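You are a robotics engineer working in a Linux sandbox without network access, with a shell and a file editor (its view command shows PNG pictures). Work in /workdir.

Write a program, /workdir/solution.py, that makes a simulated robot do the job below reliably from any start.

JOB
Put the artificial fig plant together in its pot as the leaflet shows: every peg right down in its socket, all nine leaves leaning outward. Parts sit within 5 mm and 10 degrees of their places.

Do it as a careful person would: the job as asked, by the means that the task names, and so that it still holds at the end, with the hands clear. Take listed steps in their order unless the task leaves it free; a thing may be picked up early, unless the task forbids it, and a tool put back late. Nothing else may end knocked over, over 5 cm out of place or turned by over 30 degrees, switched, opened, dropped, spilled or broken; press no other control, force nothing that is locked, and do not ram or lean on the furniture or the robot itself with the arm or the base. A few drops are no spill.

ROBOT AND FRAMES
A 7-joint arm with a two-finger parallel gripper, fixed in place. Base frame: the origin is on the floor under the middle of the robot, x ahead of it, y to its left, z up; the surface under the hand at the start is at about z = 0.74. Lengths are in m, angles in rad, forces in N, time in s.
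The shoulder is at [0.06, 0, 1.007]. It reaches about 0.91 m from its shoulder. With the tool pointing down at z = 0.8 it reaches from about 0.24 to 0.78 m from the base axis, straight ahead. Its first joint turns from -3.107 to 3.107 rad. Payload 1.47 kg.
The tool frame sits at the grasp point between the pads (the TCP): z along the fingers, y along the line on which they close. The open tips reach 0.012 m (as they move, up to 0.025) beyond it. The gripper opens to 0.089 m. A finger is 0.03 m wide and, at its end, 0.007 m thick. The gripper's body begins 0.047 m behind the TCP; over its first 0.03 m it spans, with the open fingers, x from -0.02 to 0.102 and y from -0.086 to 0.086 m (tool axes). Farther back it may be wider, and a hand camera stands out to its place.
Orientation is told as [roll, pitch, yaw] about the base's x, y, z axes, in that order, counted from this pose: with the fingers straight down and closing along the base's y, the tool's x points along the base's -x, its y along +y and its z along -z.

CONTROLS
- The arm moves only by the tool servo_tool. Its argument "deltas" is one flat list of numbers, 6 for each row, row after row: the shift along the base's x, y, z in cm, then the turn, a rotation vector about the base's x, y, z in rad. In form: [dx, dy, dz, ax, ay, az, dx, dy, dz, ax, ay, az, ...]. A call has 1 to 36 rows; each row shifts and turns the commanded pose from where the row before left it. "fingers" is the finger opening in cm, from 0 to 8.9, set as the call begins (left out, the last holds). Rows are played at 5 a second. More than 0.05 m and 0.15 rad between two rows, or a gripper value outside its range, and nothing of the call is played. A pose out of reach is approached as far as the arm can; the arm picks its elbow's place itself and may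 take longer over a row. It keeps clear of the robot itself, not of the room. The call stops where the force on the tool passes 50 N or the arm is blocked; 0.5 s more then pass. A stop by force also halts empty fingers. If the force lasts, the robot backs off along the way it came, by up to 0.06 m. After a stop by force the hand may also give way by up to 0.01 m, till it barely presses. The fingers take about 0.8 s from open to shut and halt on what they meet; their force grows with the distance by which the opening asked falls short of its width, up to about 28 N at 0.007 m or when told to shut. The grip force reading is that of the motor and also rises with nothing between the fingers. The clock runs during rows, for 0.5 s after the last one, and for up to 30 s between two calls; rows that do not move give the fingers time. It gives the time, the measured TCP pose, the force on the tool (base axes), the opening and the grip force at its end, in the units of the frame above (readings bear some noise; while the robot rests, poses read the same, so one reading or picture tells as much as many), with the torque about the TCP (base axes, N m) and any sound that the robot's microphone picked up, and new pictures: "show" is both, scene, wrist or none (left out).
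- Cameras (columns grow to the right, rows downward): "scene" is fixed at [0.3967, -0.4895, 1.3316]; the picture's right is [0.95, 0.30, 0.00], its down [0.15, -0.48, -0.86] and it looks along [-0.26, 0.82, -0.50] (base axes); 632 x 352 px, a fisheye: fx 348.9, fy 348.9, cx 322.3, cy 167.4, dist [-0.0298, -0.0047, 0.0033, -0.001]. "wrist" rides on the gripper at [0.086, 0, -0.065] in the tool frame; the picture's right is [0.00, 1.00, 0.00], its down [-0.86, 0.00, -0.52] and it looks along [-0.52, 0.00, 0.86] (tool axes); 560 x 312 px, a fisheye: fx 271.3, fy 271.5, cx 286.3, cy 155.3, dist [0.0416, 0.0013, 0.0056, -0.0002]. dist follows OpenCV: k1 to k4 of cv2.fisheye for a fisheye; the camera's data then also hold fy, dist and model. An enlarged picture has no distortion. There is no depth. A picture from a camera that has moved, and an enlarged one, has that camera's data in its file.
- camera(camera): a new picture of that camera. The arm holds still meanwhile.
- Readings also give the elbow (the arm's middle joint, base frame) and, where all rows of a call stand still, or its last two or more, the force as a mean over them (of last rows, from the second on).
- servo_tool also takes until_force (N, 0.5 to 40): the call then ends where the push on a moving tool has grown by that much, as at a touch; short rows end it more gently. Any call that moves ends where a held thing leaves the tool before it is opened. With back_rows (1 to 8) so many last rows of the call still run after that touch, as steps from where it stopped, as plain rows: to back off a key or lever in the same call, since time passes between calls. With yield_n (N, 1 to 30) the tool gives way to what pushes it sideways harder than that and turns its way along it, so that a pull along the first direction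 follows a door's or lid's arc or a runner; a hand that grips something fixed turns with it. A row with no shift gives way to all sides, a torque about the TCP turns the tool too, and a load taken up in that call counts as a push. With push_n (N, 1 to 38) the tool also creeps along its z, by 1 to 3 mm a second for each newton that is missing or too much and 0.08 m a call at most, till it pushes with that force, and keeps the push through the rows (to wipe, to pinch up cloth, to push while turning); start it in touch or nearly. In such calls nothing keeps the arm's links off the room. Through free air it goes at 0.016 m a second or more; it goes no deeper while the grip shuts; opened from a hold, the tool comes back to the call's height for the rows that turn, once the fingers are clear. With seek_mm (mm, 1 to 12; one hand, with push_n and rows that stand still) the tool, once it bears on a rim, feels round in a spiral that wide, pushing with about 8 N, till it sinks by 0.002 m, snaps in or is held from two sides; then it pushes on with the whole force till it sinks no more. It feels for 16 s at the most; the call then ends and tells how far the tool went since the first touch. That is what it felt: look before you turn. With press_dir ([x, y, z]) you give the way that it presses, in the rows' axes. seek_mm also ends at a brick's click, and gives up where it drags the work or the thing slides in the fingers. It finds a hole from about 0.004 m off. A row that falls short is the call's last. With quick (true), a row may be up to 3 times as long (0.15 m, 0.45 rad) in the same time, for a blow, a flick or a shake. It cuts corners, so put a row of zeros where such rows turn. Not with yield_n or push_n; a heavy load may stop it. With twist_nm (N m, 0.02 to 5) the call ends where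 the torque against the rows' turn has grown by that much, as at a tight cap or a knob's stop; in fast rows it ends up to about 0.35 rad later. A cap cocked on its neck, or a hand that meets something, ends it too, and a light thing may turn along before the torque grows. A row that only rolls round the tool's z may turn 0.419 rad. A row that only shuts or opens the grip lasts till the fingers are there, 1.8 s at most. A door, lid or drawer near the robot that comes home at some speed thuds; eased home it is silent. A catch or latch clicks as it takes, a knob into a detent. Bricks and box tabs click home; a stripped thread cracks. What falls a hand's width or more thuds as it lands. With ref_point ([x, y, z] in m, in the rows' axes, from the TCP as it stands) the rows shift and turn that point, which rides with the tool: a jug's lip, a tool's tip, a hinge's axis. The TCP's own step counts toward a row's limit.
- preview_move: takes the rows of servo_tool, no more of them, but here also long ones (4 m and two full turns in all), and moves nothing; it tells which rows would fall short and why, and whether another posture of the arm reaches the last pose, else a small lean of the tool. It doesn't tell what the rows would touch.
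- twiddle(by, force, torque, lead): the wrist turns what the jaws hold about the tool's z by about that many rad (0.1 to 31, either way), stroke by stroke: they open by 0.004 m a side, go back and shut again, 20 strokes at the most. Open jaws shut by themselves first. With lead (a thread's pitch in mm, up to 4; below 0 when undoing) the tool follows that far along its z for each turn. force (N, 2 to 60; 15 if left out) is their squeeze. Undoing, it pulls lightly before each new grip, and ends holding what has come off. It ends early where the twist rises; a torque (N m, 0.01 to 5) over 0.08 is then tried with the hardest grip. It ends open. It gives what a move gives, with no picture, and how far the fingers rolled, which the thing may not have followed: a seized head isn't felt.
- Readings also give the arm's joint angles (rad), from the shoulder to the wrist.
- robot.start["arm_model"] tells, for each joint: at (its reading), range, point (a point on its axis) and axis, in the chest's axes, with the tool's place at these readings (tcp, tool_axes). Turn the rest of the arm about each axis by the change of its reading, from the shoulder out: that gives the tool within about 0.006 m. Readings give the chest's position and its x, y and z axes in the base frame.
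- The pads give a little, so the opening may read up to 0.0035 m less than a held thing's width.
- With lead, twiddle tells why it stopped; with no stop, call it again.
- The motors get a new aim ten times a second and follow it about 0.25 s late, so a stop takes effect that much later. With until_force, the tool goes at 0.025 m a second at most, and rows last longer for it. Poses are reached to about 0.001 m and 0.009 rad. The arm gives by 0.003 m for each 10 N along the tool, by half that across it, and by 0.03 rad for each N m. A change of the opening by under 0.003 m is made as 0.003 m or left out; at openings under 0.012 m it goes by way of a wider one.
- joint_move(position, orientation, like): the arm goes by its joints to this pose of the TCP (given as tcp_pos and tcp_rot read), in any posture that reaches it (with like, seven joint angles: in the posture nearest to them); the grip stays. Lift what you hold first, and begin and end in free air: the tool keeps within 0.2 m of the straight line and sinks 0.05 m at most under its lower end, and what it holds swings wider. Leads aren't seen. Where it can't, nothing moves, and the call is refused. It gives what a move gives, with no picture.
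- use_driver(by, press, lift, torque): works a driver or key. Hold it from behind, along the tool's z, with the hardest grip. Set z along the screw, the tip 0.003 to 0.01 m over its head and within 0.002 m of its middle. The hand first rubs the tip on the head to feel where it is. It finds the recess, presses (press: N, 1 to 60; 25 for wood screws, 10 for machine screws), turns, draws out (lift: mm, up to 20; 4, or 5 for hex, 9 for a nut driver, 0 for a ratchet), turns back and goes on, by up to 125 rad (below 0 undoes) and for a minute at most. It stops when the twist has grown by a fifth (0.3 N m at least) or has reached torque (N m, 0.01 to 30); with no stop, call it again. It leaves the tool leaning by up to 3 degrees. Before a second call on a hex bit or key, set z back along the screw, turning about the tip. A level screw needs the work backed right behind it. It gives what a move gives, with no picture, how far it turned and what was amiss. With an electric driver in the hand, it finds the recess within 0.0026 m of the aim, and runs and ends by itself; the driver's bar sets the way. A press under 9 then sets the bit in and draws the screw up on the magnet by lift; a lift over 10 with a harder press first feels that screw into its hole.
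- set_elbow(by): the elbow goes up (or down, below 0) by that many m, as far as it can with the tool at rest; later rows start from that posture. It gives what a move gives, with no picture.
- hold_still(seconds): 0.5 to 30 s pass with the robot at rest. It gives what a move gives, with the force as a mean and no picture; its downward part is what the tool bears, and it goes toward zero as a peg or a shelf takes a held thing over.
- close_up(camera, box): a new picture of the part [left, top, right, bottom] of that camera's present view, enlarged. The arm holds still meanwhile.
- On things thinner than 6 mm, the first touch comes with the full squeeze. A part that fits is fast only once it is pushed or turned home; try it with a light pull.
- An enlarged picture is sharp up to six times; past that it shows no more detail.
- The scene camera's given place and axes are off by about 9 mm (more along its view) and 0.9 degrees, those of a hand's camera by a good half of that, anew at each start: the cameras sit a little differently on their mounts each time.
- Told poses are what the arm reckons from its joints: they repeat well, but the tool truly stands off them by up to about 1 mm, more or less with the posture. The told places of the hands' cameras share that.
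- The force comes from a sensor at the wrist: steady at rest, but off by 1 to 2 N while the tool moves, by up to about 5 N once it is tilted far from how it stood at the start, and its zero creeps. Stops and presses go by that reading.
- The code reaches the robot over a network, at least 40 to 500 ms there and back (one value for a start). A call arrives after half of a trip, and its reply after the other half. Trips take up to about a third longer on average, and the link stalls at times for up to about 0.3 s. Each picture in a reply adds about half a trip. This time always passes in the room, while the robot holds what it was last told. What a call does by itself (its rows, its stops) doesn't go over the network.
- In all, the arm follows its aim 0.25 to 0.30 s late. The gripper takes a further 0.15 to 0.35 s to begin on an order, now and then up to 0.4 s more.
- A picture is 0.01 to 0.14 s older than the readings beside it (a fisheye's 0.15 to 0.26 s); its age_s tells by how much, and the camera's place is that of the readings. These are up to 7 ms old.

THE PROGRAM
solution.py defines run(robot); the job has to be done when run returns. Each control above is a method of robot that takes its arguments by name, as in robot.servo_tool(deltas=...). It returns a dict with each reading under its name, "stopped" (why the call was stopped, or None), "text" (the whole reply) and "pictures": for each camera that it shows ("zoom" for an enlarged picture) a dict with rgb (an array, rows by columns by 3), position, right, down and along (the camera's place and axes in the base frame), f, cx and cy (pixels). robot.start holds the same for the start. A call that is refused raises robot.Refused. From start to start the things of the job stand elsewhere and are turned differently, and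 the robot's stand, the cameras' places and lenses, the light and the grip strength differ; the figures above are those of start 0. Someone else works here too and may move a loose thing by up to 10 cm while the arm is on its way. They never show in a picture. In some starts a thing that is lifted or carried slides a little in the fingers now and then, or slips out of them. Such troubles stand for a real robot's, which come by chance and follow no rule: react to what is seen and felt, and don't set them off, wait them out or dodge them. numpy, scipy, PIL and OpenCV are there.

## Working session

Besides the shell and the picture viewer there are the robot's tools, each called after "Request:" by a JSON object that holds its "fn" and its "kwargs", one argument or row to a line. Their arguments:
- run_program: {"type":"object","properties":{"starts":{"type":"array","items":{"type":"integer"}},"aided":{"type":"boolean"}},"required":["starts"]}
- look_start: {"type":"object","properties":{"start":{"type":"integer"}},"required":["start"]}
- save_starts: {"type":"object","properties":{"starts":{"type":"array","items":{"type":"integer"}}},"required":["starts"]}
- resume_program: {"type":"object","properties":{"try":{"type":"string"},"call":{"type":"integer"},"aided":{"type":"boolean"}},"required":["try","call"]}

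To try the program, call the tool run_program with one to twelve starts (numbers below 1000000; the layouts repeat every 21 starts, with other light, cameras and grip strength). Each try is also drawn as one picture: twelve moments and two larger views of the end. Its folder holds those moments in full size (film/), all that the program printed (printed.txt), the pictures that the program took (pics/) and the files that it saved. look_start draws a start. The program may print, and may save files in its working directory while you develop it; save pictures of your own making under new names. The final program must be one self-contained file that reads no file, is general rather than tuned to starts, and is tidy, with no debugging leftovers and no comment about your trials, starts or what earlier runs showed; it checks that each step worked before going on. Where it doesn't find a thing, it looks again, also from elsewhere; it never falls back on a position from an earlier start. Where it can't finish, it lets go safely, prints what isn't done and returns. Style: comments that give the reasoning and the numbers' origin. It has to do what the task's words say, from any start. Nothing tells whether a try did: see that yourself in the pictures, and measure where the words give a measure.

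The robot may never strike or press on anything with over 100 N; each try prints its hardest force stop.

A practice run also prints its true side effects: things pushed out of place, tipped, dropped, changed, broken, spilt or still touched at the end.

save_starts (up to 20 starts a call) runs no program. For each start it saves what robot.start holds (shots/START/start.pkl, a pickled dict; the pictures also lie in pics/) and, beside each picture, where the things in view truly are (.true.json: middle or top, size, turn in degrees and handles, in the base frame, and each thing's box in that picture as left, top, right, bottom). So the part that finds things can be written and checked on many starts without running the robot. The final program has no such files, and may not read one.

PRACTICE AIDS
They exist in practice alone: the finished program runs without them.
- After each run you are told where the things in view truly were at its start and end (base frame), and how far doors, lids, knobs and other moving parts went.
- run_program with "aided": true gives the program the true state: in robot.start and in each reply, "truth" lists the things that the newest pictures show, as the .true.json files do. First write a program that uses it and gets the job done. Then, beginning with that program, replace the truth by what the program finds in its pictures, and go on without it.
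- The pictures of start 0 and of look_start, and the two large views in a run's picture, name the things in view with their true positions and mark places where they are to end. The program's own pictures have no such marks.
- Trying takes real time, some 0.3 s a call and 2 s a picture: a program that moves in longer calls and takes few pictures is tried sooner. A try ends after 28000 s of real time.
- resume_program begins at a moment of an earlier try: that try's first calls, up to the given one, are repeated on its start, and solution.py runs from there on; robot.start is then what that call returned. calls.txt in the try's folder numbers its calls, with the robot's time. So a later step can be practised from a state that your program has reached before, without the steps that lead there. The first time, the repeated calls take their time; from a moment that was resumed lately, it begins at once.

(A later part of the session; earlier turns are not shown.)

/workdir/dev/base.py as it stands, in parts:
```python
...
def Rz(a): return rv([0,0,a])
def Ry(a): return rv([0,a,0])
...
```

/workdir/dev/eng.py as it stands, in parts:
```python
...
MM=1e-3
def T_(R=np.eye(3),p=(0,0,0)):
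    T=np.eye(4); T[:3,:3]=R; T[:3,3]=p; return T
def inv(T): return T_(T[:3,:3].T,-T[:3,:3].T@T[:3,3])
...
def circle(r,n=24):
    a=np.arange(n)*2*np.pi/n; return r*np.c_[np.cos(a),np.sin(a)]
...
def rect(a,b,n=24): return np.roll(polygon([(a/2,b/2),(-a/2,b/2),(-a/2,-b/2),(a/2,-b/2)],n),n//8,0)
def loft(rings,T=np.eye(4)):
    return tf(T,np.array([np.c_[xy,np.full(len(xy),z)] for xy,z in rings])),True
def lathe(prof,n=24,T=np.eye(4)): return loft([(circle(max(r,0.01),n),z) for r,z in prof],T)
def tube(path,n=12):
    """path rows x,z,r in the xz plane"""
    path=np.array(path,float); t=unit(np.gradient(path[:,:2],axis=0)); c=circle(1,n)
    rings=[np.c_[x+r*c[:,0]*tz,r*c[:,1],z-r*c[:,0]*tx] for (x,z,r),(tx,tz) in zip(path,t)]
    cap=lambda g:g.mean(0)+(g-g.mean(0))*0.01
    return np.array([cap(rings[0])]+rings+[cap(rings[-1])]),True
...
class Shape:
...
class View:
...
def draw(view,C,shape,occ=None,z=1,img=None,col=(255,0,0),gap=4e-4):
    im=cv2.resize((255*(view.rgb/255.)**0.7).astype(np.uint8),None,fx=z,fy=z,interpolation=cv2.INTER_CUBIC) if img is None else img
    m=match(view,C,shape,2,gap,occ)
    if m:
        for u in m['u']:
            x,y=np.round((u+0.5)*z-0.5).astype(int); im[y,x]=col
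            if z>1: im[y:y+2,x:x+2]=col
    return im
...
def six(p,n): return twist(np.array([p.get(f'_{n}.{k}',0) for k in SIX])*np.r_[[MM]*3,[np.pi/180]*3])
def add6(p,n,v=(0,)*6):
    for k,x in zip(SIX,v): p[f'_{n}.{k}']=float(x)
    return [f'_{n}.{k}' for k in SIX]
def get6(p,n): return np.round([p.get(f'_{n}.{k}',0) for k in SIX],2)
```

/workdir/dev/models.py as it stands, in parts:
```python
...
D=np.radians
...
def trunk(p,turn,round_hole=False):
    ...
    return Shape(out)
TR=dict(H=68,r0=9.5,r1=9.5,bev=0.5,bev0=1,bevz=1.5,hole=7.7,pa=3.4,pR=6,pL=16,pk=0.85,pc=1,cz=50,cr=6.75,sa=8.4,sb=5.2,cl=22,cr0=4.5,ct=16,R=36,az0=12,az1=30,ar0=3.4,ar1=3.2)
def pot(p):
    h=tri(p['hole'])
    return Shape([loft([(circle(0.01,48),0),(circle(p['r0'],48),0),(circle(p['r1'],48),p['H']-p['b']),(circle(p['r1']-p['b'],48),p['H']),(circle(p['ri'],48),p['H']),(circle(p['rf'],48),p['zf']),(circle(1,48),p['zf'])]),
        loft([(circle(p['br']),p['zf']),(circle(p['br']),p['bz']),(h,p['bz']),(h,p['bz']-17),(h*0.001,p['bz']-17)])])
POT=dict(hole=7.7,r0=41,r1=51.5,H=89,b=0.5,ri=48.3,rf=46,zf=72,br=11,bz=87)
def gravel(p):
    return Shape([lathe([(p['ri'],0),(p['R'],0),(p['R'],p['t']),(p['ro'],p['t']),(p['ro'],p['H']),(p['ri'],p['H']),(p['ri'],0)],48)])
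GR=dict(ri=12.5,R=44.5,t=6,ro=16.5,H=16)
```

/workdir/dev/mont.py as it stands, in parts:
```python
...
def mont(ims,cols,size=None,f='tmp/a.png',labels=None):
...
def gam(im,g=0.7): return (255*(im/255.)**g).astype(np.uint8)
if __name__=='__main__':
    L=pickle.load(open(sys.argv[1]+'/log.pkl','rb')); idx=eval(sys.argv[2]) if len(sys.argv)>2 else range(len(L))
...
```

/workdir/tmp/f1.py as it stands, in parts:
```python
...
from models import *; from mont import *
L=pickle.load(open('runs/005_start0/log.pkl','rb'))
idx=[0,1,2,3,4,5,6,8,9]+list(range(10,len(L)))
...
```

Request:
{"fn": "run_program", "kwargs": {
  "starts": [0,12],
  "aided": true
}}

```text
start 0: the program ran to its end; ended at 140 s after 104 calls; force stops 0; side effects: none; picture: runs/008_start0/film.png
truly, at the start (base frame, m): white plant pot middle [0.506, -0.116, 0.784], turned 167.0 degrees; gravel bed middle [0.31, -0.133, 0.748], turned 79.0 degrees; long trunk piece middle [0.354, 0.009, 0.782], turned -137.0 degrees; large plastic leaf middle [0.626, 0.038, 0.744], turned 125.0 degrees; large plastic leaf middle [0.588, 0.196, 0.747], turned -172.0 degrees; large plastic leaf middle [0.541, 0.312, 0.757], turned 175.0 degrees; medium trunk piece middle [0.42, 0.269, 0.782], turned -133.0 degrees; medium plastic leaf middle [0.548, -0.247, 0.744], turned -15.0 degrees; medium plastic leaf middle [0.509, -0.441, 0.8], turned 1.0 degrees; medium plastic leaf middle [0.591, -0.553, 0.744], turned 87.0 degrees; short trunk piece middle [0.386, 0.406, 0.774], turned 125.0 degrees; small plastic leaf middle [0.338, -0.224, 0.744], turned 15.0 degrees; small plastic leaf middle [0.372, -0.411, 0.797], turned 1.0 degrees; small plastic leaf middle [0.413, -0.538, 0.747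], turned -70.0 degrees; plastic bud middle [0.348, -0.54, 0.784], turned -89.0 degrees; stem holder middle [0.425, 0.205, 0.753], turned -90.0 degrees
truly, at the end (base frame, m): white plant pot middle [0.506, -0.116, 0.784], turned 167.0 degrees; gravel bed middle [0.31, -0.133, 0.748], turned 79.0 degrees; long trunk piece middle [0.354, 0.009, 0.782], turned -137.0 degrees; large plastic leaf middle [0.588, 0.196, 0.747], turned -172.0 degrees; large plastic leaf middle [0.541, 0.312, 0.757], turned 175.0 degrees; medium trunk piece middle [0.42, 0.269, 0.782], turned -133.0 degrees; medium plastic leaf middle [0.548, -0.247, 0.744], turned -15.0 degrees; medium plastic leaf middle [0.509, -0.441, 0.8], turned 1.0 degrees; medium plastic leaf middle [0.591, -0.553, 0.744], turned 87.0 degrees; short trunk piece middle [0.386, 0.406, 0.774], turned 125.0 degrees; small plastic leaf middle [0.338, -0.224, 0.744], turned 15.0 degrees; small plastic leaf middle [0.372, -0.411, 0.797], turned 1.0 degrees; small plastic leaf middle [0.413, -0.538, 0.747], turned -70.0 degrees; plastic bud middle [0.348, -0.54, 0.784], turned -89.0 degrees; stem holder middle [0.419, -0.443, 0.753], turned -89.0 degrees; leaflet middle [0.789, -0.311, 0.873], turned -94.0 degrees
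no ik [ 0.39036223 -0.61337353  0.93      ]
no ik [ 0.509      -0.54038768  0.93      ]
no ik [ 0.36749619 -0.58450556  0.97563988]

start 12: the program ran to its end; ended at 151 s after 105 calls; force stops 0; side effects: none; picture: runs/008_start12/film.png
truly, at the start (base frame, m): white plant pot middle [0.557, -0.105, 0.784], turned -54.0 degrees; gravel bed middle [0.359, -0.004, 0.748], turned 98.0 degrees; long trunk piece middle [0.598, 0.041, 0.787], turned -128.0 degrees; large plastic leaf middle [0.722, 0.059, 0.797], turned 11.0 degrees; large plastic leaf middle [0.705, 0.146, 0.797], turned 11.0 degrees; large plastic leaf middle [0.497, 0.412, 0.744], turned 16.0 degrees; medium trunk piece middle [0.362, 0.442, 0.777], turned -139.0 degrees; medium plastic leaf middle [0.609, -0.245, 0.744], turned -8.0 degrees; medium plastic leaf middle [0.557, -0.371, 0.747], turned -65.0 degrees; medium plastic leaf middle [0.638, -0.52, 0.744], turned 55.0 degrees; short trunk piece middle [0.394, 0.14, 0.774], turned -77.0 degrees; small plastic leaf middle [0.436, -0.1, 0.744], turned 56.0 degrees; small plastic leaf middle [0.29, -0.383, 0.736], turned -180.0 degrees; small plastic leaf middle [0.418, -0.445, 0.797], turned 2.0 degrees; plastic bud middle [0.393, -0.51, 0.784], turned -88.0 degrees; stem holder middle [0.602, 0.125, 0.753], turned -79.0 degrees
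truly, at the end (base frame, m): white plant pot middle [0.556, -0.105, 0.784], turned -54.0 degrees; gravel bed middle [0.359, -0.004, 0.748], turned 98.0 degrees; long trunk piece middle [0.598, 0.041, 0.787], turned -128.0 degrees; large plastic leaf middle [0.722, 0.059, 0.797], turned 11.0 degrees; large plastic leaf middle [0.705, 0.146, 0.797], turned 11.0 degrees; large plastic leaf middle [0.497, 0.412, 0.744], turned 16.0 degrees; medium trunk piece middle [0.362, 0.442, 0.777], turned -139.0 degrees; medium plastic leaf middle [0.609, -0.245, 0.744], turned -8.0 degrees; medium plastic leaf middle [0.557, -0.371, 0.747], turned -65.0 degrees; medium plastic leaf middle [0.638, -0.52, 0.744], turned 55.0 degrees; short trunk piece middle [0.394, 0.14, 0.774], turned -77.0 degrees; small plastic leaf middle [0.436, -0.1, 0.744], turned 56.0 degrees; small plastic leaf middle [0.29, -0.383, 0.736], turned -180.0 degrees; small plastic leaf middle [0.418, -0.445, 0.797], turned 2.0 degrees; stem holder middle [0.463, -0.412, 0.753], turned -88.0 degrees; leaflet middle [0.804, -0.365, 0.873], turned -92.0 degrees
no ik [ 0.59283017 -0.44783805  0.93      ]
```

```bash
cd /workdir; python3 - <<'E'
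import re
s=open('dev/models.py').read()
s=s.replace("(circle(p['r1'],48),p['H']-p['b']),(circle(p['r1']-p['b'],48),p['H']),(circle(p['ri'],48),p['H']),","(circle(p['r1'],48),p['H']-p['b']),(circle(p['r2'],48),p['H']),(circle(p['r3'],48),p['H']),(circle(p['ri'],48),p['H']-p['b']),")
s=s.replace("(circle(p['br']),p['bz']),(h,p['bz'])","(circle(p['br']),p['bz']-p['bb']),(circle(p['br']-p['bb']),p['bz']),(h,p['bz'])")
s=s.replace("POT=dict(hole=7.7,r0=41,r1=51.5,H=89,b=0.5,ri=48.3,rf=46,zf=72,br=11,bz=87)","POT=dict(hole=9.7,r0=42,r1=51.5,r2=50.5,r3=48.3,H=89,b=1.0,ri=47.5,rf=46.3,zf=71,br=11.8,bz=87,bb=0.6)")
s=s.replace("TR=dict(H=68,r0=9.5,r1=9.5,bev=0.5,bev0=1,bevz=1.5,hole=7.7,pa=3.4,pR=6,pL=16,pk=0.85,pc=1,cz=50,cr=6.75,sa=8.4,sb=5.2,cl=22,cr0=4.5,ct=16,R=36,az0=12,az1=30,ar0=3.4,ar1=3.2)",
"TR=dict(H=65.5,r0=10.2,r1=10.3,bev=0.6,bev0=1.2,bevz=1.2,hole=8.6,pa=4.5,pR=7,pL=18.5,pk=0.85,pc=1.2,cz=49.3,cr=7.4,sa=8.2,sb=5.2,cl=22,cr0=5,ct=16,R=34.7,az0=13,az1=28.6,ar0=3.7,ar1=3.7)\nTM=dict(TR,H=57,r0=9.4,r1=9.4,hole=7.6,pa=4,pR=6.3,pL=18,cz=41,R=30,az0=9,az1=21)\nTS=dict(TR,H=49,r0=8.5,r1=8.5,hole=4.3,pa=3.5,pR=5.5,pL=18,cz=30,R=25,az0=6,az1=10)")
s=s.replace("GR=dict(ri=12.5,R=44.5,t=6,ro=16.5,H=16)","GR=dict(ri=12.5,R=45,t=6,ro=17,H=15.6)")
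open('dev/models.py','w').write(s)
E
cat > tmp/f2.py <<'E'
import sys,pickle; sys.path.insert(0,'dev')
from models import *; from mont import *
ld=lambda r:pickle.load(open(f'runs/{r}/log.pkl','rb'))
items=[(0,l) for i,l in enumerate(ld('005_start0')) if i not in(7,)]+[(0,l) for l in ld('008_start0')]+[(12,l) for l in ld('006_start12')+ld('008_start12')]
items=[(s,l) for s,l in items if 'trunk' in l['name'] or l['name'] in('pot','gravel')]
V=[View(l['pic']) for s,l in items]; kind=[l['name'].split()[0] for s,l in items]; st=[s for s,l in items]
p={}
for n,d in (('t',TR),('m',TM),('s',TS),('p',POT),('g',GR)): p.update({n+k:v for k,v in d.items()})
sub=lambda p,n:{k[1:]:v for k,v in p.items() if k[0]==n}
def tp(x,y,yaw,off,turn,z): return T_(Rz(D(yaw+turn)),np.array([x,y,z])-Rz(D(yaw))@[off,0,0])
base={'long0':tp(0.354,0.009,-137,0.0085,60,0.7585),'gravel0':T_(p=(0.3085,-0.133,0.74)),'pot0':T_(Rz(D(227)),(0.506,-0.116,0.74)),
 'pot12':T_(Rz(D(6)),(0.557,-0.105,0.74)),'short12':tp(0.394,0.14,-77,0.0062,60,0.758),'medium12':tp(0.362,0.442,-139,0.0075,0,0.758)}
he=add6(p,'he0',(4.8,0.16,-5.2,-0.04,0.5,-0.25))+add6(p,'he12'); fr={k:add6(p,k) for k in base}
build=lambda p:{'long':trunk(sub(p,'t'),60),'medium':trunk(sub(p,'m'),0),'short':trunk(sub(p,'s'),60,True),'pot':pot(sub(p,'p')),'gravel':gravel(sub(p,'g'))}
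poses=lambda p,k:[(kind[k],inv(V[k].told@six(p,f'v{k}')@six(p,f'he{st[k]}'))@base[kind[k]+str(st[k])]@six(p,kind[k]+str(st[k])))]
def show(ks,c=4,s=460):
    sh=build(p); mont([draw(V[k],poses(p,k)[0][1],sh[kind[k]],z=1)[::-1,::-1] for k in ks],c,s,labels=ks)
if __name__=='__main__':
    print([(k,st[k],kind[k]) for k in range(len(V)) if st[k]==12])
    show([33,34,36,38,41,42,44,46])
E
python3 tmp/f2.py
```

```text
[(32, 12, 'short'), (33, 12, 'short'), (34, 12, 'short'), (35, 12, 'short'), (36, 12, 'short'), (37, 12, 'medium'), (38, 12, 'medium'), (39, 12, 'medium'), (40, 12, 'medium'), (41, 12, 'pot'), (42, 12, 'pot'), (43, 12, 'pot'), (44, 12, 'pot'), (45, 12, 'pot'), (46, 12, 'pot'), (47, 12, 'short'), (48, 12, 'short'), (49, 12, 'medium'), (50, 12, 'medium')]
```

View /workdir/tmp/a.png

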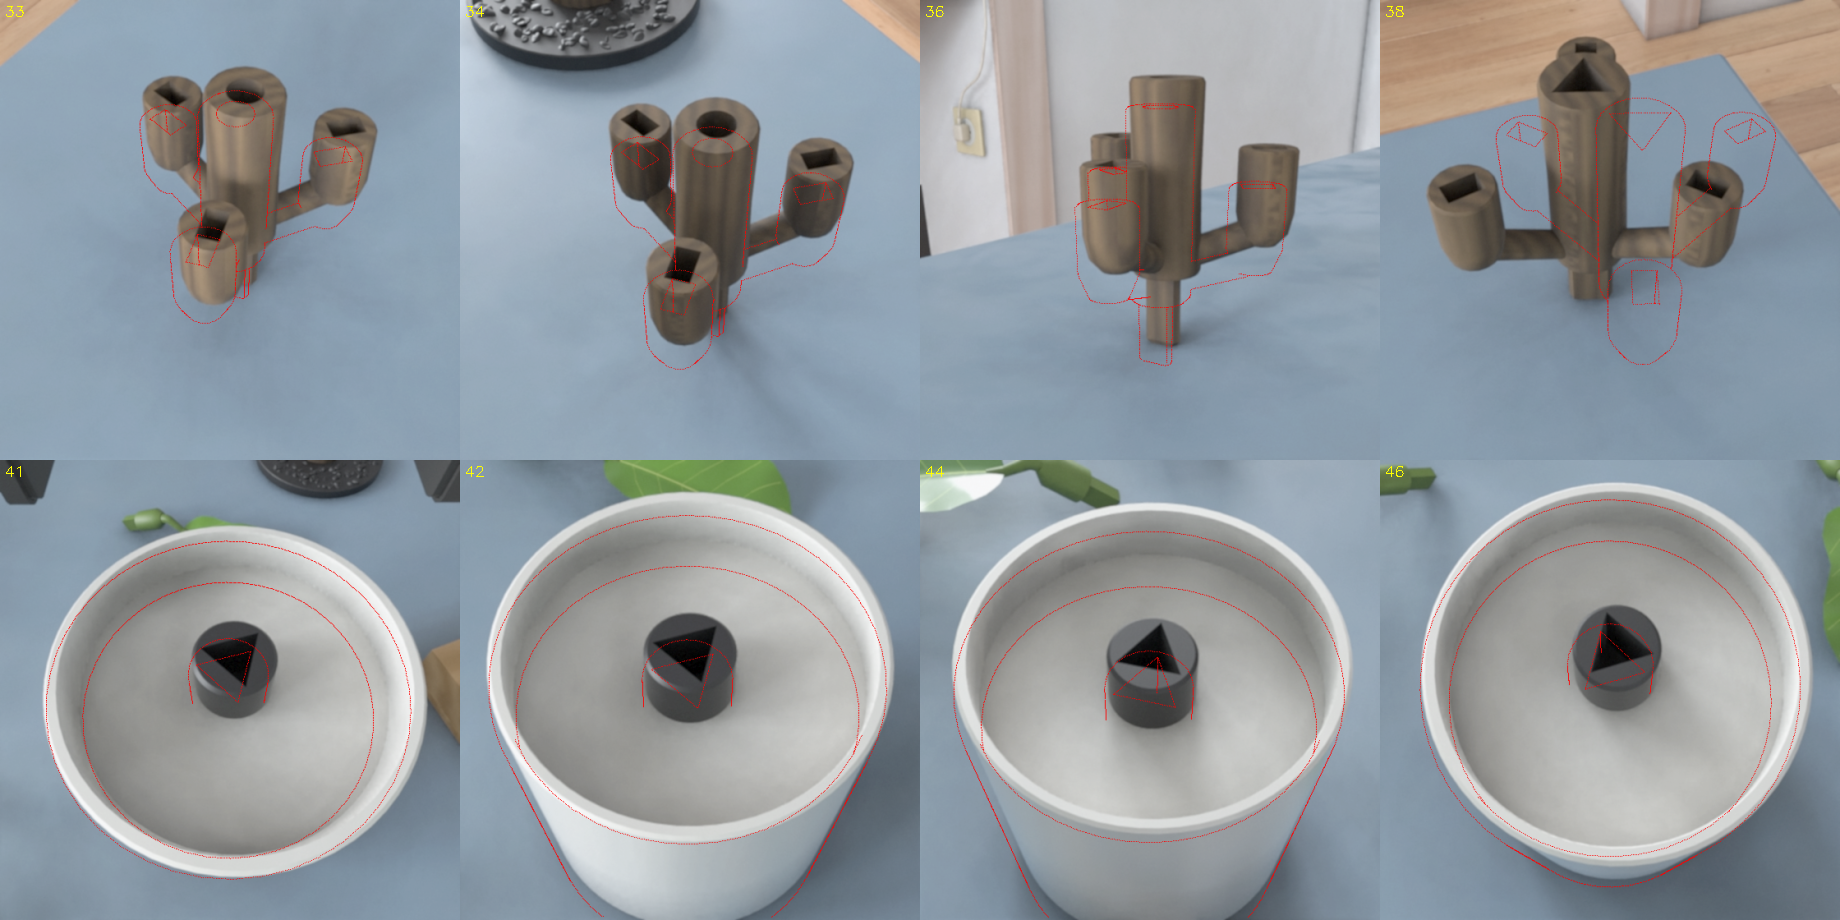

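```bash
cd /workdir; sed -i "s/tp(0.362,0.442,-139,0.0075,0,0.758)/tp(0.362,0.442,41,0.0075,0,0.758)/; s/add6(p,'he12')/add6(p,'he12',(1,-3,3,1,0,0))/" tmp/f2.py; python3 - <<'E'
s=open('/workdir/tmp/f2.py').read()
s=s[:s.index("if __name__")]+'''if __name__=='__main__':
    pose=[n for k in fr for n in fr[k] if n[-1] in 'xyzc' and n!='_gravel0.c']
    lsq(V,p,build,poses,he+pose,[25,20,15,12],gap=2e-3)
    shape=[k for k in p if k[0]!='_']; pri={k:(p[k],2.0) for k in shape}
    for n in 'tms': pri[n+'pk']=(0.85,0.05)
    lsq(V,p,build,poses,he+pose+shape,[12,10,8,6,5],prior=pri,gap=2e-3)
    pv=[]
    for k in range(len(V)): pv+=add6(p,f'v{k}')
    pri.update({n:(0,0.1 if n[-1] in 'xyz' else 0.02) for n in pv})
    lsq(V,p,build,poses,he+pose+shape+pv,[4,3,2],prior=pri,gap=2e-3)
    print('he',get6(p,'he0'),get6(p,'he12'),[(k,get6(p,k)) for k in base])
    print(np.std([get6(p,f'v{k}') for k in range(len(V))],axis=0))
    for n in 'tmspg': print({k:round(float(v),2) for k,v in sub(p,n).items()})
    pickle.dump(p,open('tmp/p2.pkl','wb'))
    show([6,33,35,36,38,40,41,44])
'''
open('/workdir/tmp/f2.py','w').write(s)
E
time python3 tmp/f2.py
```

```text
L 25 n 17866 med 1.453 inl 0.37
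L 20 n 17834 med 1.224 inl 0.43
L 15 n 17841 med 1.131 inl 0.46
L 12 n 17838 med 1.077 inl 0.47
L 12 n 17838 med 0.559 inl 0.71
L 10 n 20656 med 0.541 inl 0.73
L 8 n 20550 med 0.506 inl 0.75
L 6 n 20517 med 0.466 inl 0.77
L 5 n 20541 med 0.459 inl 0.78
L 4 n 20543 med 0.266 inl 0.88
L 3 n 20490 med 0.257 inl 0.89
L 2 n 20514 med 0.249 inl 0.9
he [ 4.65  0.14 -5.81 -0.04  0.57 -0.32] [ 2.43 -4.64  6.17  0.24 -0.18  0.33] [('long0', array([-0.61, -1.07,  0.87,  0.  ,  0.  , -0.14])), ('gravel0', array([-0.06, -0.18, -0.93,  0.  ,  0.  ,  0.  ])), ('pot0', array([ 1.15, -1.06,  2.33,  0.  ,  0.  , -0.3 ])), ('pot12', array([-0.14, -0.58,  1.82,  0.  ,  0.  , -0.04])), ('short12', array([ 0.97, -0.53,  1.02,  0.  ,  0.  ,  0.41])), ('medium12', array([ 0.08, -1.67,  0.14,  0.  ,  0.  , -0.4 ]))]
[0.0697615  0.08691872 0.05901016 0.01268008 0.00990148 0.00280056]
{'H': 64.57, 'r0': 10.06, 'r1': 10.39, 'bev': 0.6, 'bev0': 1.16, 'bevz': 0.63, 'hole': 8.68, 'pa': 4.76, 'pR': 7.04, 'pL': 19.47, 'pk': 0.83, 'pc': 1.49, 'cz': 48.58, 'cr': 7.46, 'sa': 8.25, 'sb': 5.26, 'cl': 21.12, 'cr0': 6.2, 'ct': 15.62, 'R': 34.98, 'az0': 12.31, 'az1': 28.01, 'ar0': 3.8, 'ar1': 3.77}
{'H': 56.1, 'r0': 9.35, 'r1': 9.64, 'bev': 0.6, 'bev0': 3.48, 'bevz': 1.29, 'hole': 7.37, 'pa': 4.17, 'pR': 6.12, 'pL': 18.64, 'pk': 0.84, 'pc': 1.21, 'cz': 40.14, 'cr': 7.4, 'sa': 8.16, 'sb': 5.13, 'cl': 21.05, 'cr0': 6.2, 'ct': 15.72, 'R': 29.96, 'az0': 5.57, 'az1': 19.61, 'ar0': 3.77, 'ar1': 3.77}
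{'H': 50.73, 'r0': 8.63, 'r1': 8.9, 'bev': 0.62, 'bev0': 0.99, 'bevz': 0.45, 'hole': 4.38, 'pa': 3.56, 'pR': 5.23, 'pL': 19.46, 'pk': 0.83, 'pc': 1.14, 'cz': 31.29, 'cr': 7.41, 'sa': 8.14, 'sb': 5.13, 'cl': 21.08, 'cr0': 6.17, 'ct': 15.47, 'R': 24.96, 'az0': 4.98, 'az1': 10.76, 'ar0': 3.7, 'ar1': 3.73}
{'hole': 9.79, 'r0': 42.98, 'r1': 52.07, 'r2': 51.07, 'r3': 48.46, 'H': 85.39, 'b': 1.01, 'ri': 48.02, 'rf': 47.0, 'zf': 69.3, 'br': 11.93, 'bz': 86.38, 'bb': 1.1}
{'ri': 12.66, 'R': 45.02, 't': 7.78, 'ro': 17.04, 'H': 16.79}
real	0m21.390s
user	0m25.988s
sys	0m0.740s
```

View /workdir/tmp/a.png

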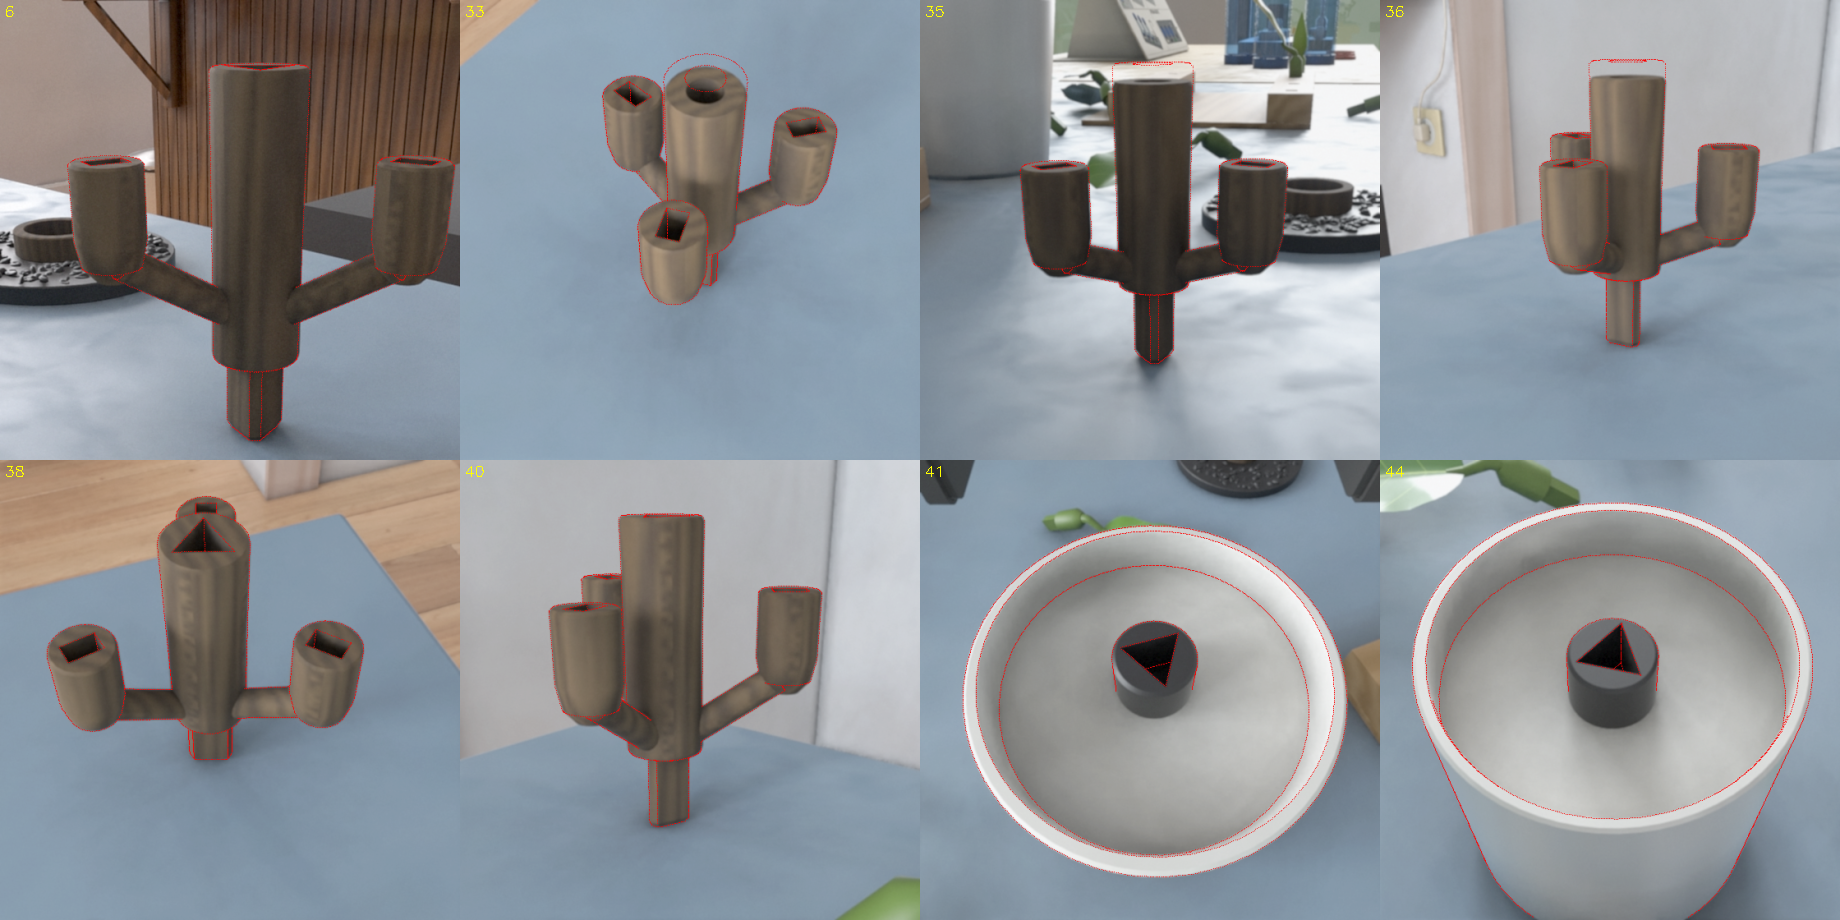

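```bash
cd /workdir; sed -i "s/TS=dict(TR,H=49,/TS=dict(TR,H=47.3,/; s/hole=4.3,pa=3.5,pR=5.5,pL=18,cz=30/hole=4.3,pa=3.5,pR=5.3,pL=19,cz=31.3/; s/pL=18,cz=41/pL=19,cz=40/; s/pL=18.5,pk/pL=19,pk/; s/H=89,b=1.0/H=87.7,b=1.0/; s/bz=87,bb=0.6/bz=88.6,bb=1/" dev/models.py
sed -i "s/and n!='_gravel0.c'/and n not in('_gravel0.c','_gravel0.z','_pot0.z','_pot12.z')/" tmp/f2.py; python3 tmp/f2.py | tail -8
cat >> dev/models.py <<'E'
SS=np.array([0,0.03,0.08,0.14,0.21,0.28,0.35,0.43,0.51,0.59,0.67,0.75,0.82,0.89,0.94,0.98,1.0])
WW=np.array([0.02,0.3,0.48,0.59,0.62,0.61,0.62,0.70,0.81,0.92,0.99,1.0,0.93,0.76,0.54,0.27,0.02])
def leaf(p,q):
    a,b,L=q['pa'],q['pb'],q['pL']
    peg=loft([(rect(a,b,8)*0.001,-L),(rect(a-2*q['ca'],b-2*q['cb'],8),-L),(rect(a,b,8),-L+q['cz']),(rect(a,b,8),0)])
    col=lathe([(0,0),(q['r'],0),(q['r1'],q['h']),(q['r2'],q['h2']),(0,q['h2'])])
    stalk=tube([(p[f'sx{i}'],p[f'sz{i}'],p[f'sr{i}']) for i in range(5)])
    e=D(p['e0']+(p['e1']-p['e0'])*SS); t=np.c_[np.cos(e),np.sin(e)]
    mid=np.array([p['bx'],p['bz']])+np.r_[[[0,0]],np.cumsum((t[1:]+t[:-1])/2*np.diff(SS)[:,None],0)]*p['L']
    n=np.c_[-t[:,1],t[:,0]]; N=len(SS)
    w=np.maximum(WW*p['W']/2+np.array([p.get(f'w{i}',0) for i in range(N)]),0.05); G=[]
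    for sg,k in((-1,'l'),(0,'m'),(1,'u')):
        lift=abs(sg)*w*p['fold']+np.array([p.get(f'{k}{i}',0) for i in range(N)])
        xz=mid+n*lift[:,None]; G.append(np.c_[xz[:,0],sg*w,xz[:,1]])
    return Shape([peg,col,stalk,(np.stack(G,1),False)])
LQ=dict(pa=7.7,pb=4.7,pL=14,ca=0.7,cb=0.3,cz=1.0,r=5.5,r1=5.5,h=15,r2=3,h2=19)
def leaf0(e0,e1,L,W,bx,bz):
    p=dict(e0=e0,e1=e1,L=L,W=W,bx=bx,bz=bz,fold=0.3); d=np.array([np.cos(D(e0)),np.sin(D(e0))])
    for i,(x,z,r) in enumerate([(0,17,2.6),(1,21.5,2.5),(bx*0.45,21.5+(bz-21.5)*0.5,2.3),(bx,bz-0.7,1.9),(bx+d[0]*7,bz+d[1]*7-1,1.5)]): p.update({f'sx{i}':x,f'sz{i}':z,f'sr{i}':r})
    return p
LL=leaf0(42,8,120,76,9,28); LM=leaf0(54,22,96,61,8,30); LS=leaf0(62,32,72,45,7,30)
def bud(p):
    return Shape([lathe([(0,-p['pL']),(p['pr']-0.7,-p['pL']),(p['pr'],1-p['pL']),(p['pr'],0),(p['r'],0),(p['r1'],p['h']),(p['rn'],p['hn'])]+[(p[f'b{i}'],z) for i,z in enumerate((21,25,29,34,40,47,53))]+[(0.3,p['H'])])])
BUD=dict(pL=14,pr=4,r=6,r1=6,h=14,rn=4.8,hn=16.5,b0=6.3,b1=7.2,b2=7.3,b3=6.8,b4=5.6,b5=3.7,b6=1.9,H=58)
E
cat > tmp/f3.py <<'E'
import sys,pickle; sys.path.insert(0,'dev')
from models import *; from mont import *
ld=lambda r:pickle.load(open(f'runs/{r}/log.pkl','rb'))
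P2=pickle.load(open('tmp/p2.pkl','rb'))
items=[]
def add(s,l,c,yaw,tilt): items.append((s,l,l['name'].split()[0],(s,tuple(c),yaw,tilt)))
for s in (0,12):
    for l in ld(f'008_start{s}'):
        if l['name'].split()[0] in('small','medium','bud') and 'trunk' not in l['name']: add(s,l,l['t']['centre'],l['t']['yaw'],l['t']['tilt'])
for l in ld('006_start12')[9:]: add(12,l,(0.497,0.412,0.744),16,41)
if len(sys.argv)>1:
    B=ld('006_start1')
    for l in B[:10]: add(1,l,(0.527,0.243,0.797),0,4)
    for l in B[10:14]: add(1,l,(0.551,-0.506,0.8),0,4)
    for l in B[14:]: add(1,l,(0.394,-0.254,0.744),-24,61)
V=[View(i[1]['pic']) for i in items]; kind=[i[2] for i in items]; st=[i[0] for i in items]
objs=sorted(set((i[2],i[3]) for i in items)); ob=[objs.index((i[2],i[3])) for i in items]
SZ=dict(large=(119,98),medium=(87,102),small=(61,95),bud=(11,72)); base=[]
p={}
for j,(k,(s,c,yaw,tilt)) in enumerate(objs):
    R=Rz(D(yaw))@Ry(D(tilt)); base.append(T_(R,np.array(c)-R@np.array([SZ[k][0]/2-5.5,0,SZ[k][1]/2-14])*MM)); add6(p,f'o{j}')
for n,d in (('L',LL),('M',LM),('S',LS),('Q',LQ),('B',BUD)): p.update({n+k:float(v) for k,v in d.items()})
sub=lambda p,n:{k[1:]:v for k,v in p.items() if k[0]==n}
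for s in (0,12,1): add6(p,f'he{s}',get6(P2,f'he{s}'))
cache={}
def build(p):
    out={}
    for k,n in (('large','L'),('medium','M'),('small','S'),('bud','B')):
        key=(k,tuple(sub(p,n).values()),tuple(sub(p,'Q').values()))
        if key not in cache:
            if len(cache)>50: cache.clear()
            cache[key]=bud(sub(p,n)) if n=='B' else leaf(sub(p,n),sub(p,'Q'))
        out[k]=cache[key]
    return out
poses=lambda p,k:[(kind[k],inv(V[k].told@six(p,f'he{st[k]}'))@base[ob[k]]@six(p,f'o{ob[k]}'))]
def show(ks,c=4,s=460):
    sh=build(p); mont([draw(V[k],poses(p,k)[0][1],sh[kind[k]],z=1,gap=3e-4)[::-1,::-1] for k in ks],c,s,labels=ks)
if __name__=='__main__':
    print([(k,kind[k][0],ob[k]) for k in range(len(V))])
    show([1,6,7,14,17,28,38,45,47,53,54,55])
E
python3 tmp/f3.py
```

```text
L 2 n 20531 med 0.237 inl 0.91
he [ 4.65  0.08 -5.64 -0.03  0.57 -0.32] [ 2.42 -4.49  5.92  0.24 -0.18  0.33] [('long0', array([-0.61, -1.06,  0.77,  0.  ,  0.  , -0.14])), ('gravel0', array([-0.06, -0.18,  0.  ,  0.  ,  0.  ,  0.  ])), ('pot0', array([ 1.14, -1.06,  0.  ,  0.  ,  0.  , -0.36])), ('pot12', array([-0.13, -0.62,  0.  ,  0.  ,  0.  ,  0.39])), ('short12', array([ 0.96, -0.5 ,  1.07,  0.  ,  0.  ,  0.4 ])), ('medium12', array([ 0.08, -1.65,  0.53,  0.  ,  0.  , -0.4 ]))]
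[0.07209716 0.08913528 0.06386139 0.01282779 0.00990148 0.00280056]
{'H': 64.51, 'r0': 10.07, 'r1': 10.38, 'bev': 0.6, 'bev0': 1.12, 'bevz': 0.61, 'hole': 8.68, 'pa': 4.76, 'pR': 7.04, 'pL': 19.48, 'pk': 0.84, 'pc': 1.46, 'cz': 48.53, 'cr': 7.45, 'sa': 8.24, 'sb': 5.26, 'cl': 21.11, 'cr0': 6.2, 'ct': 15.64, 'R': 34.96, 'az0': 12.28, 'az1': 27.95, 'ar0': 3.8, 'ar1': 3.76}
{'H': 55.94, 'r0': 9.35, 'r1': 9.65, 'bev': 0.6, 'bev0': 2.92, 'bevz': 1.1, 'hole': 7.38, 'pa': 4.18, 'pR': 6.13, 'pL': 18.84, 'pk': 0.84, 'pc': 1.21, 'cz': 39.97, 'cr': 7.4, 'sa': 8.17, 'sb': 5.14, 'cl': 21.08, 'cr0': 6.18, 'ct': 15.75, 'R': 29.98, 'az0': 5.4, 'az1': 19.45, 'ar0': 3.77, 'ar1': 3.78}
{'H': 47.45, 'r0': 8.6, 'r1': 8.94, 'bev': 0.6, 'bev0': 1.36, 'bevz': 0.59, 'hole': 4.1, 'pa': 3.56, 'pR': 5.25, 'pL': 19.36, 'pk': 0.84, 'pc': 1.18, 'cz': 31.47, 'cr': 7.41, 'sa': 8.17, 'sb': 5.11, 'cl': 21.1, 'cr0': 6.17, 'ct': 15.5, 'R': 24.97, 'az0': 5.18, 'az1': 10.89, 'ar0': 3.71, 'ar1': 3.73}
{'hole': 9.79, 'r0': 42.74, 'r1': 52.07, 'r2': 51.07, 'r3': 48.46, 'H': 87.52, 'b': 1.03, 'ri': 48.01, 'rf': 47.01, 'zf': 71.42, 'br': 11.93, 'bz': 88.51, 'bb': 1.1}
{'ri': 12.67, 'R': 45.5, 't': 6.01, 'ro': 17.05, 'H': 15.64}
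[(0, 'b', 0), (1, 'b', 0), (2, 'b', 0), (3, 's', 5), (4, 's', 5), (5, 's', 5), (6, 's', 5), (7, 's', 5), (8, 's', 5), (9, 's', 5), (10, 's', 5), (11, 'm', 2), (12, 'm', 2), (13, 'm', 2), (14, 'm', 2), (15, 'm', 2), (16, 'm', 2), (17, 's', 6), (18, 's', 6), (19, 's', 6), (20, 's', 6), (21, 's', 6), (22, 's', 6), (23, 's', 6), (24, 's', 6), (25, 's', 6), (26, 's', 6), (27, 's', 6), (28, 's', 6), (29, 'm', 3), (30, 'm', 3), (31, 'm', 3), (32, 'm', 3), (33, 'm', 3), (34, 'm', 3), (35, 'm', 4), (36, 'm', 4), (37, 'm', 4), (38, 'm', 4), (39, 'm', 4), (40, 'm', 4), (41, 'm', 4), (42, 'm', 4), (43, 'm', 4), (44, 'm', 4), (45, 'l', 1), (46, 'l', 1), (47, 'l', 1), (48, 'l', 1), (49, 'l', 1), (50, 'l', 1), (51, 'l', 1), (52, 'l', 1), (53, 'l', 1), (54, 'l', 1)]Traceback (most recent call last):
  File "/workdir/tmp/f3.py", line 40, in <module>
    show([1,6,7,14,17,28,38,45,47,53,54,55])
    ~~~~^^^^^^^^^^^^^^^^^^^^^^^^^^^^^^^^^^^^
  File "/workdir/tmp/f3.py", line 37, in show
    sh=build(p); mont([draw(V[k],poses(p,k)[0][1],sh[kind[k]],z=1,gap=3e-4)[::-1,::-1] for k in ks],c,s,labels=ks)
                            ~^^^
IndexError: list index out of range
```

View /workdir/tmp/a.png

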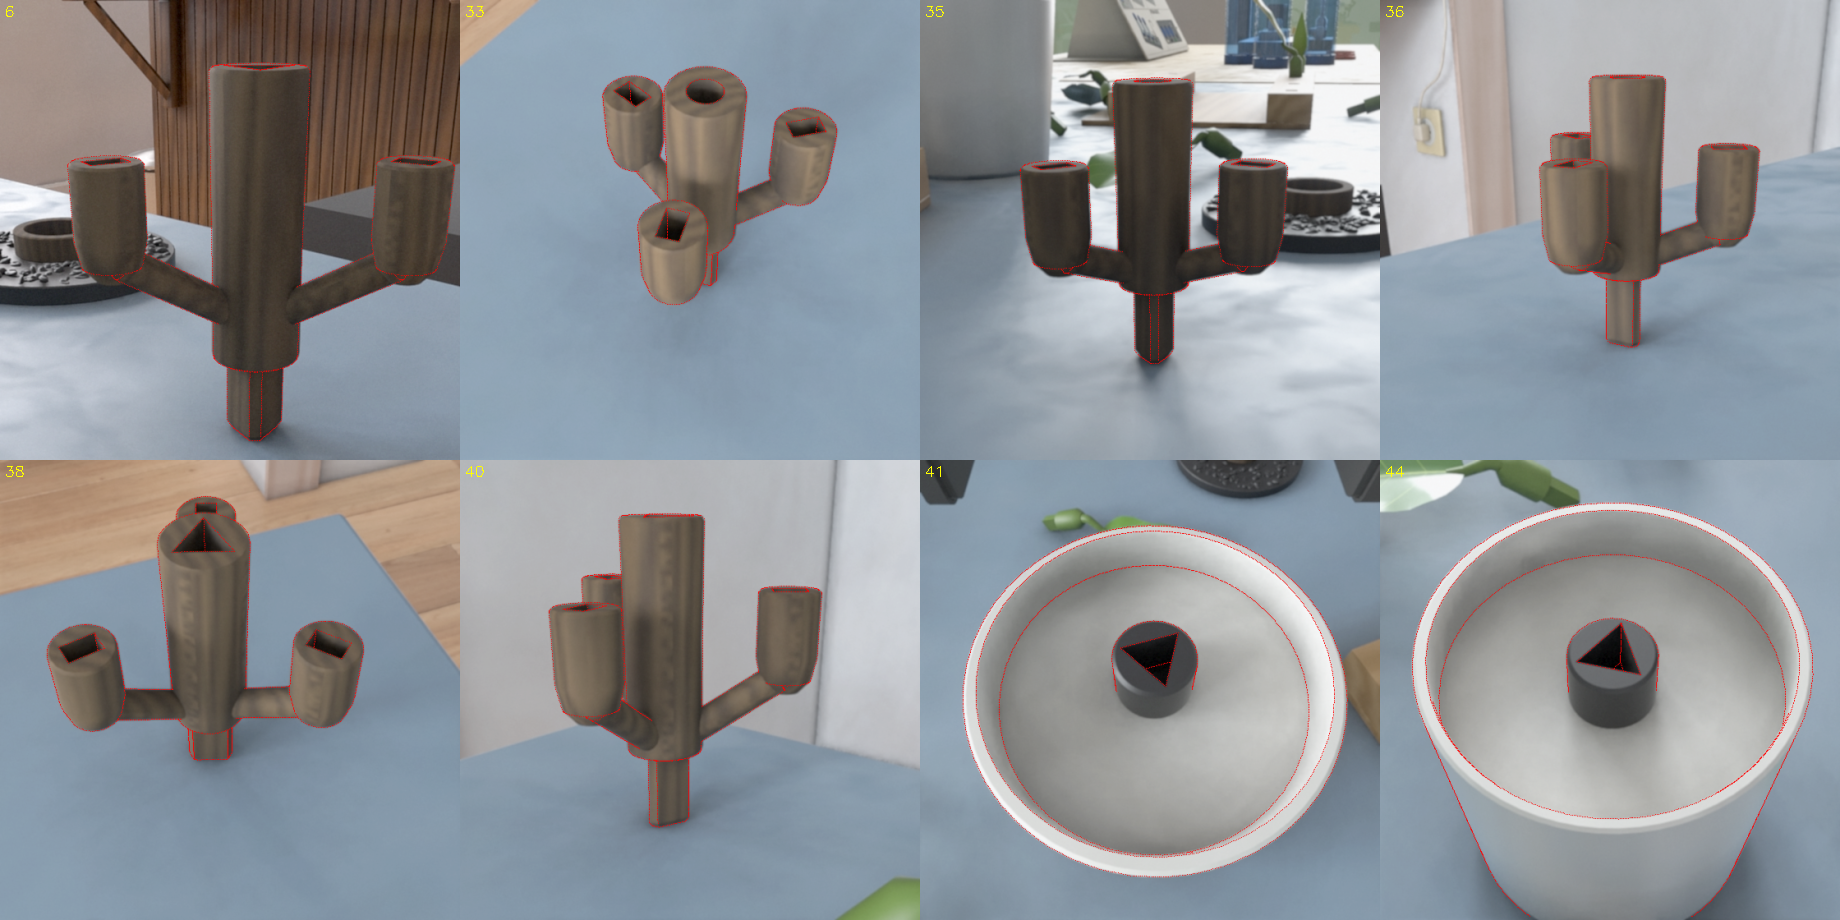

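```bash
cd /workdir; sed -i "s/show(\[1,6,7,14,17,28,38,45,47,53,54,55\])/show([1,5,6,13,17,28,35,41,42,45,51,52],4,400)/; s/    print(\[(k,kind\[k\]\[0\].*/    pass/" tmp/f3.py; python3 tmp/f3.py
```

```text
(no output)
```

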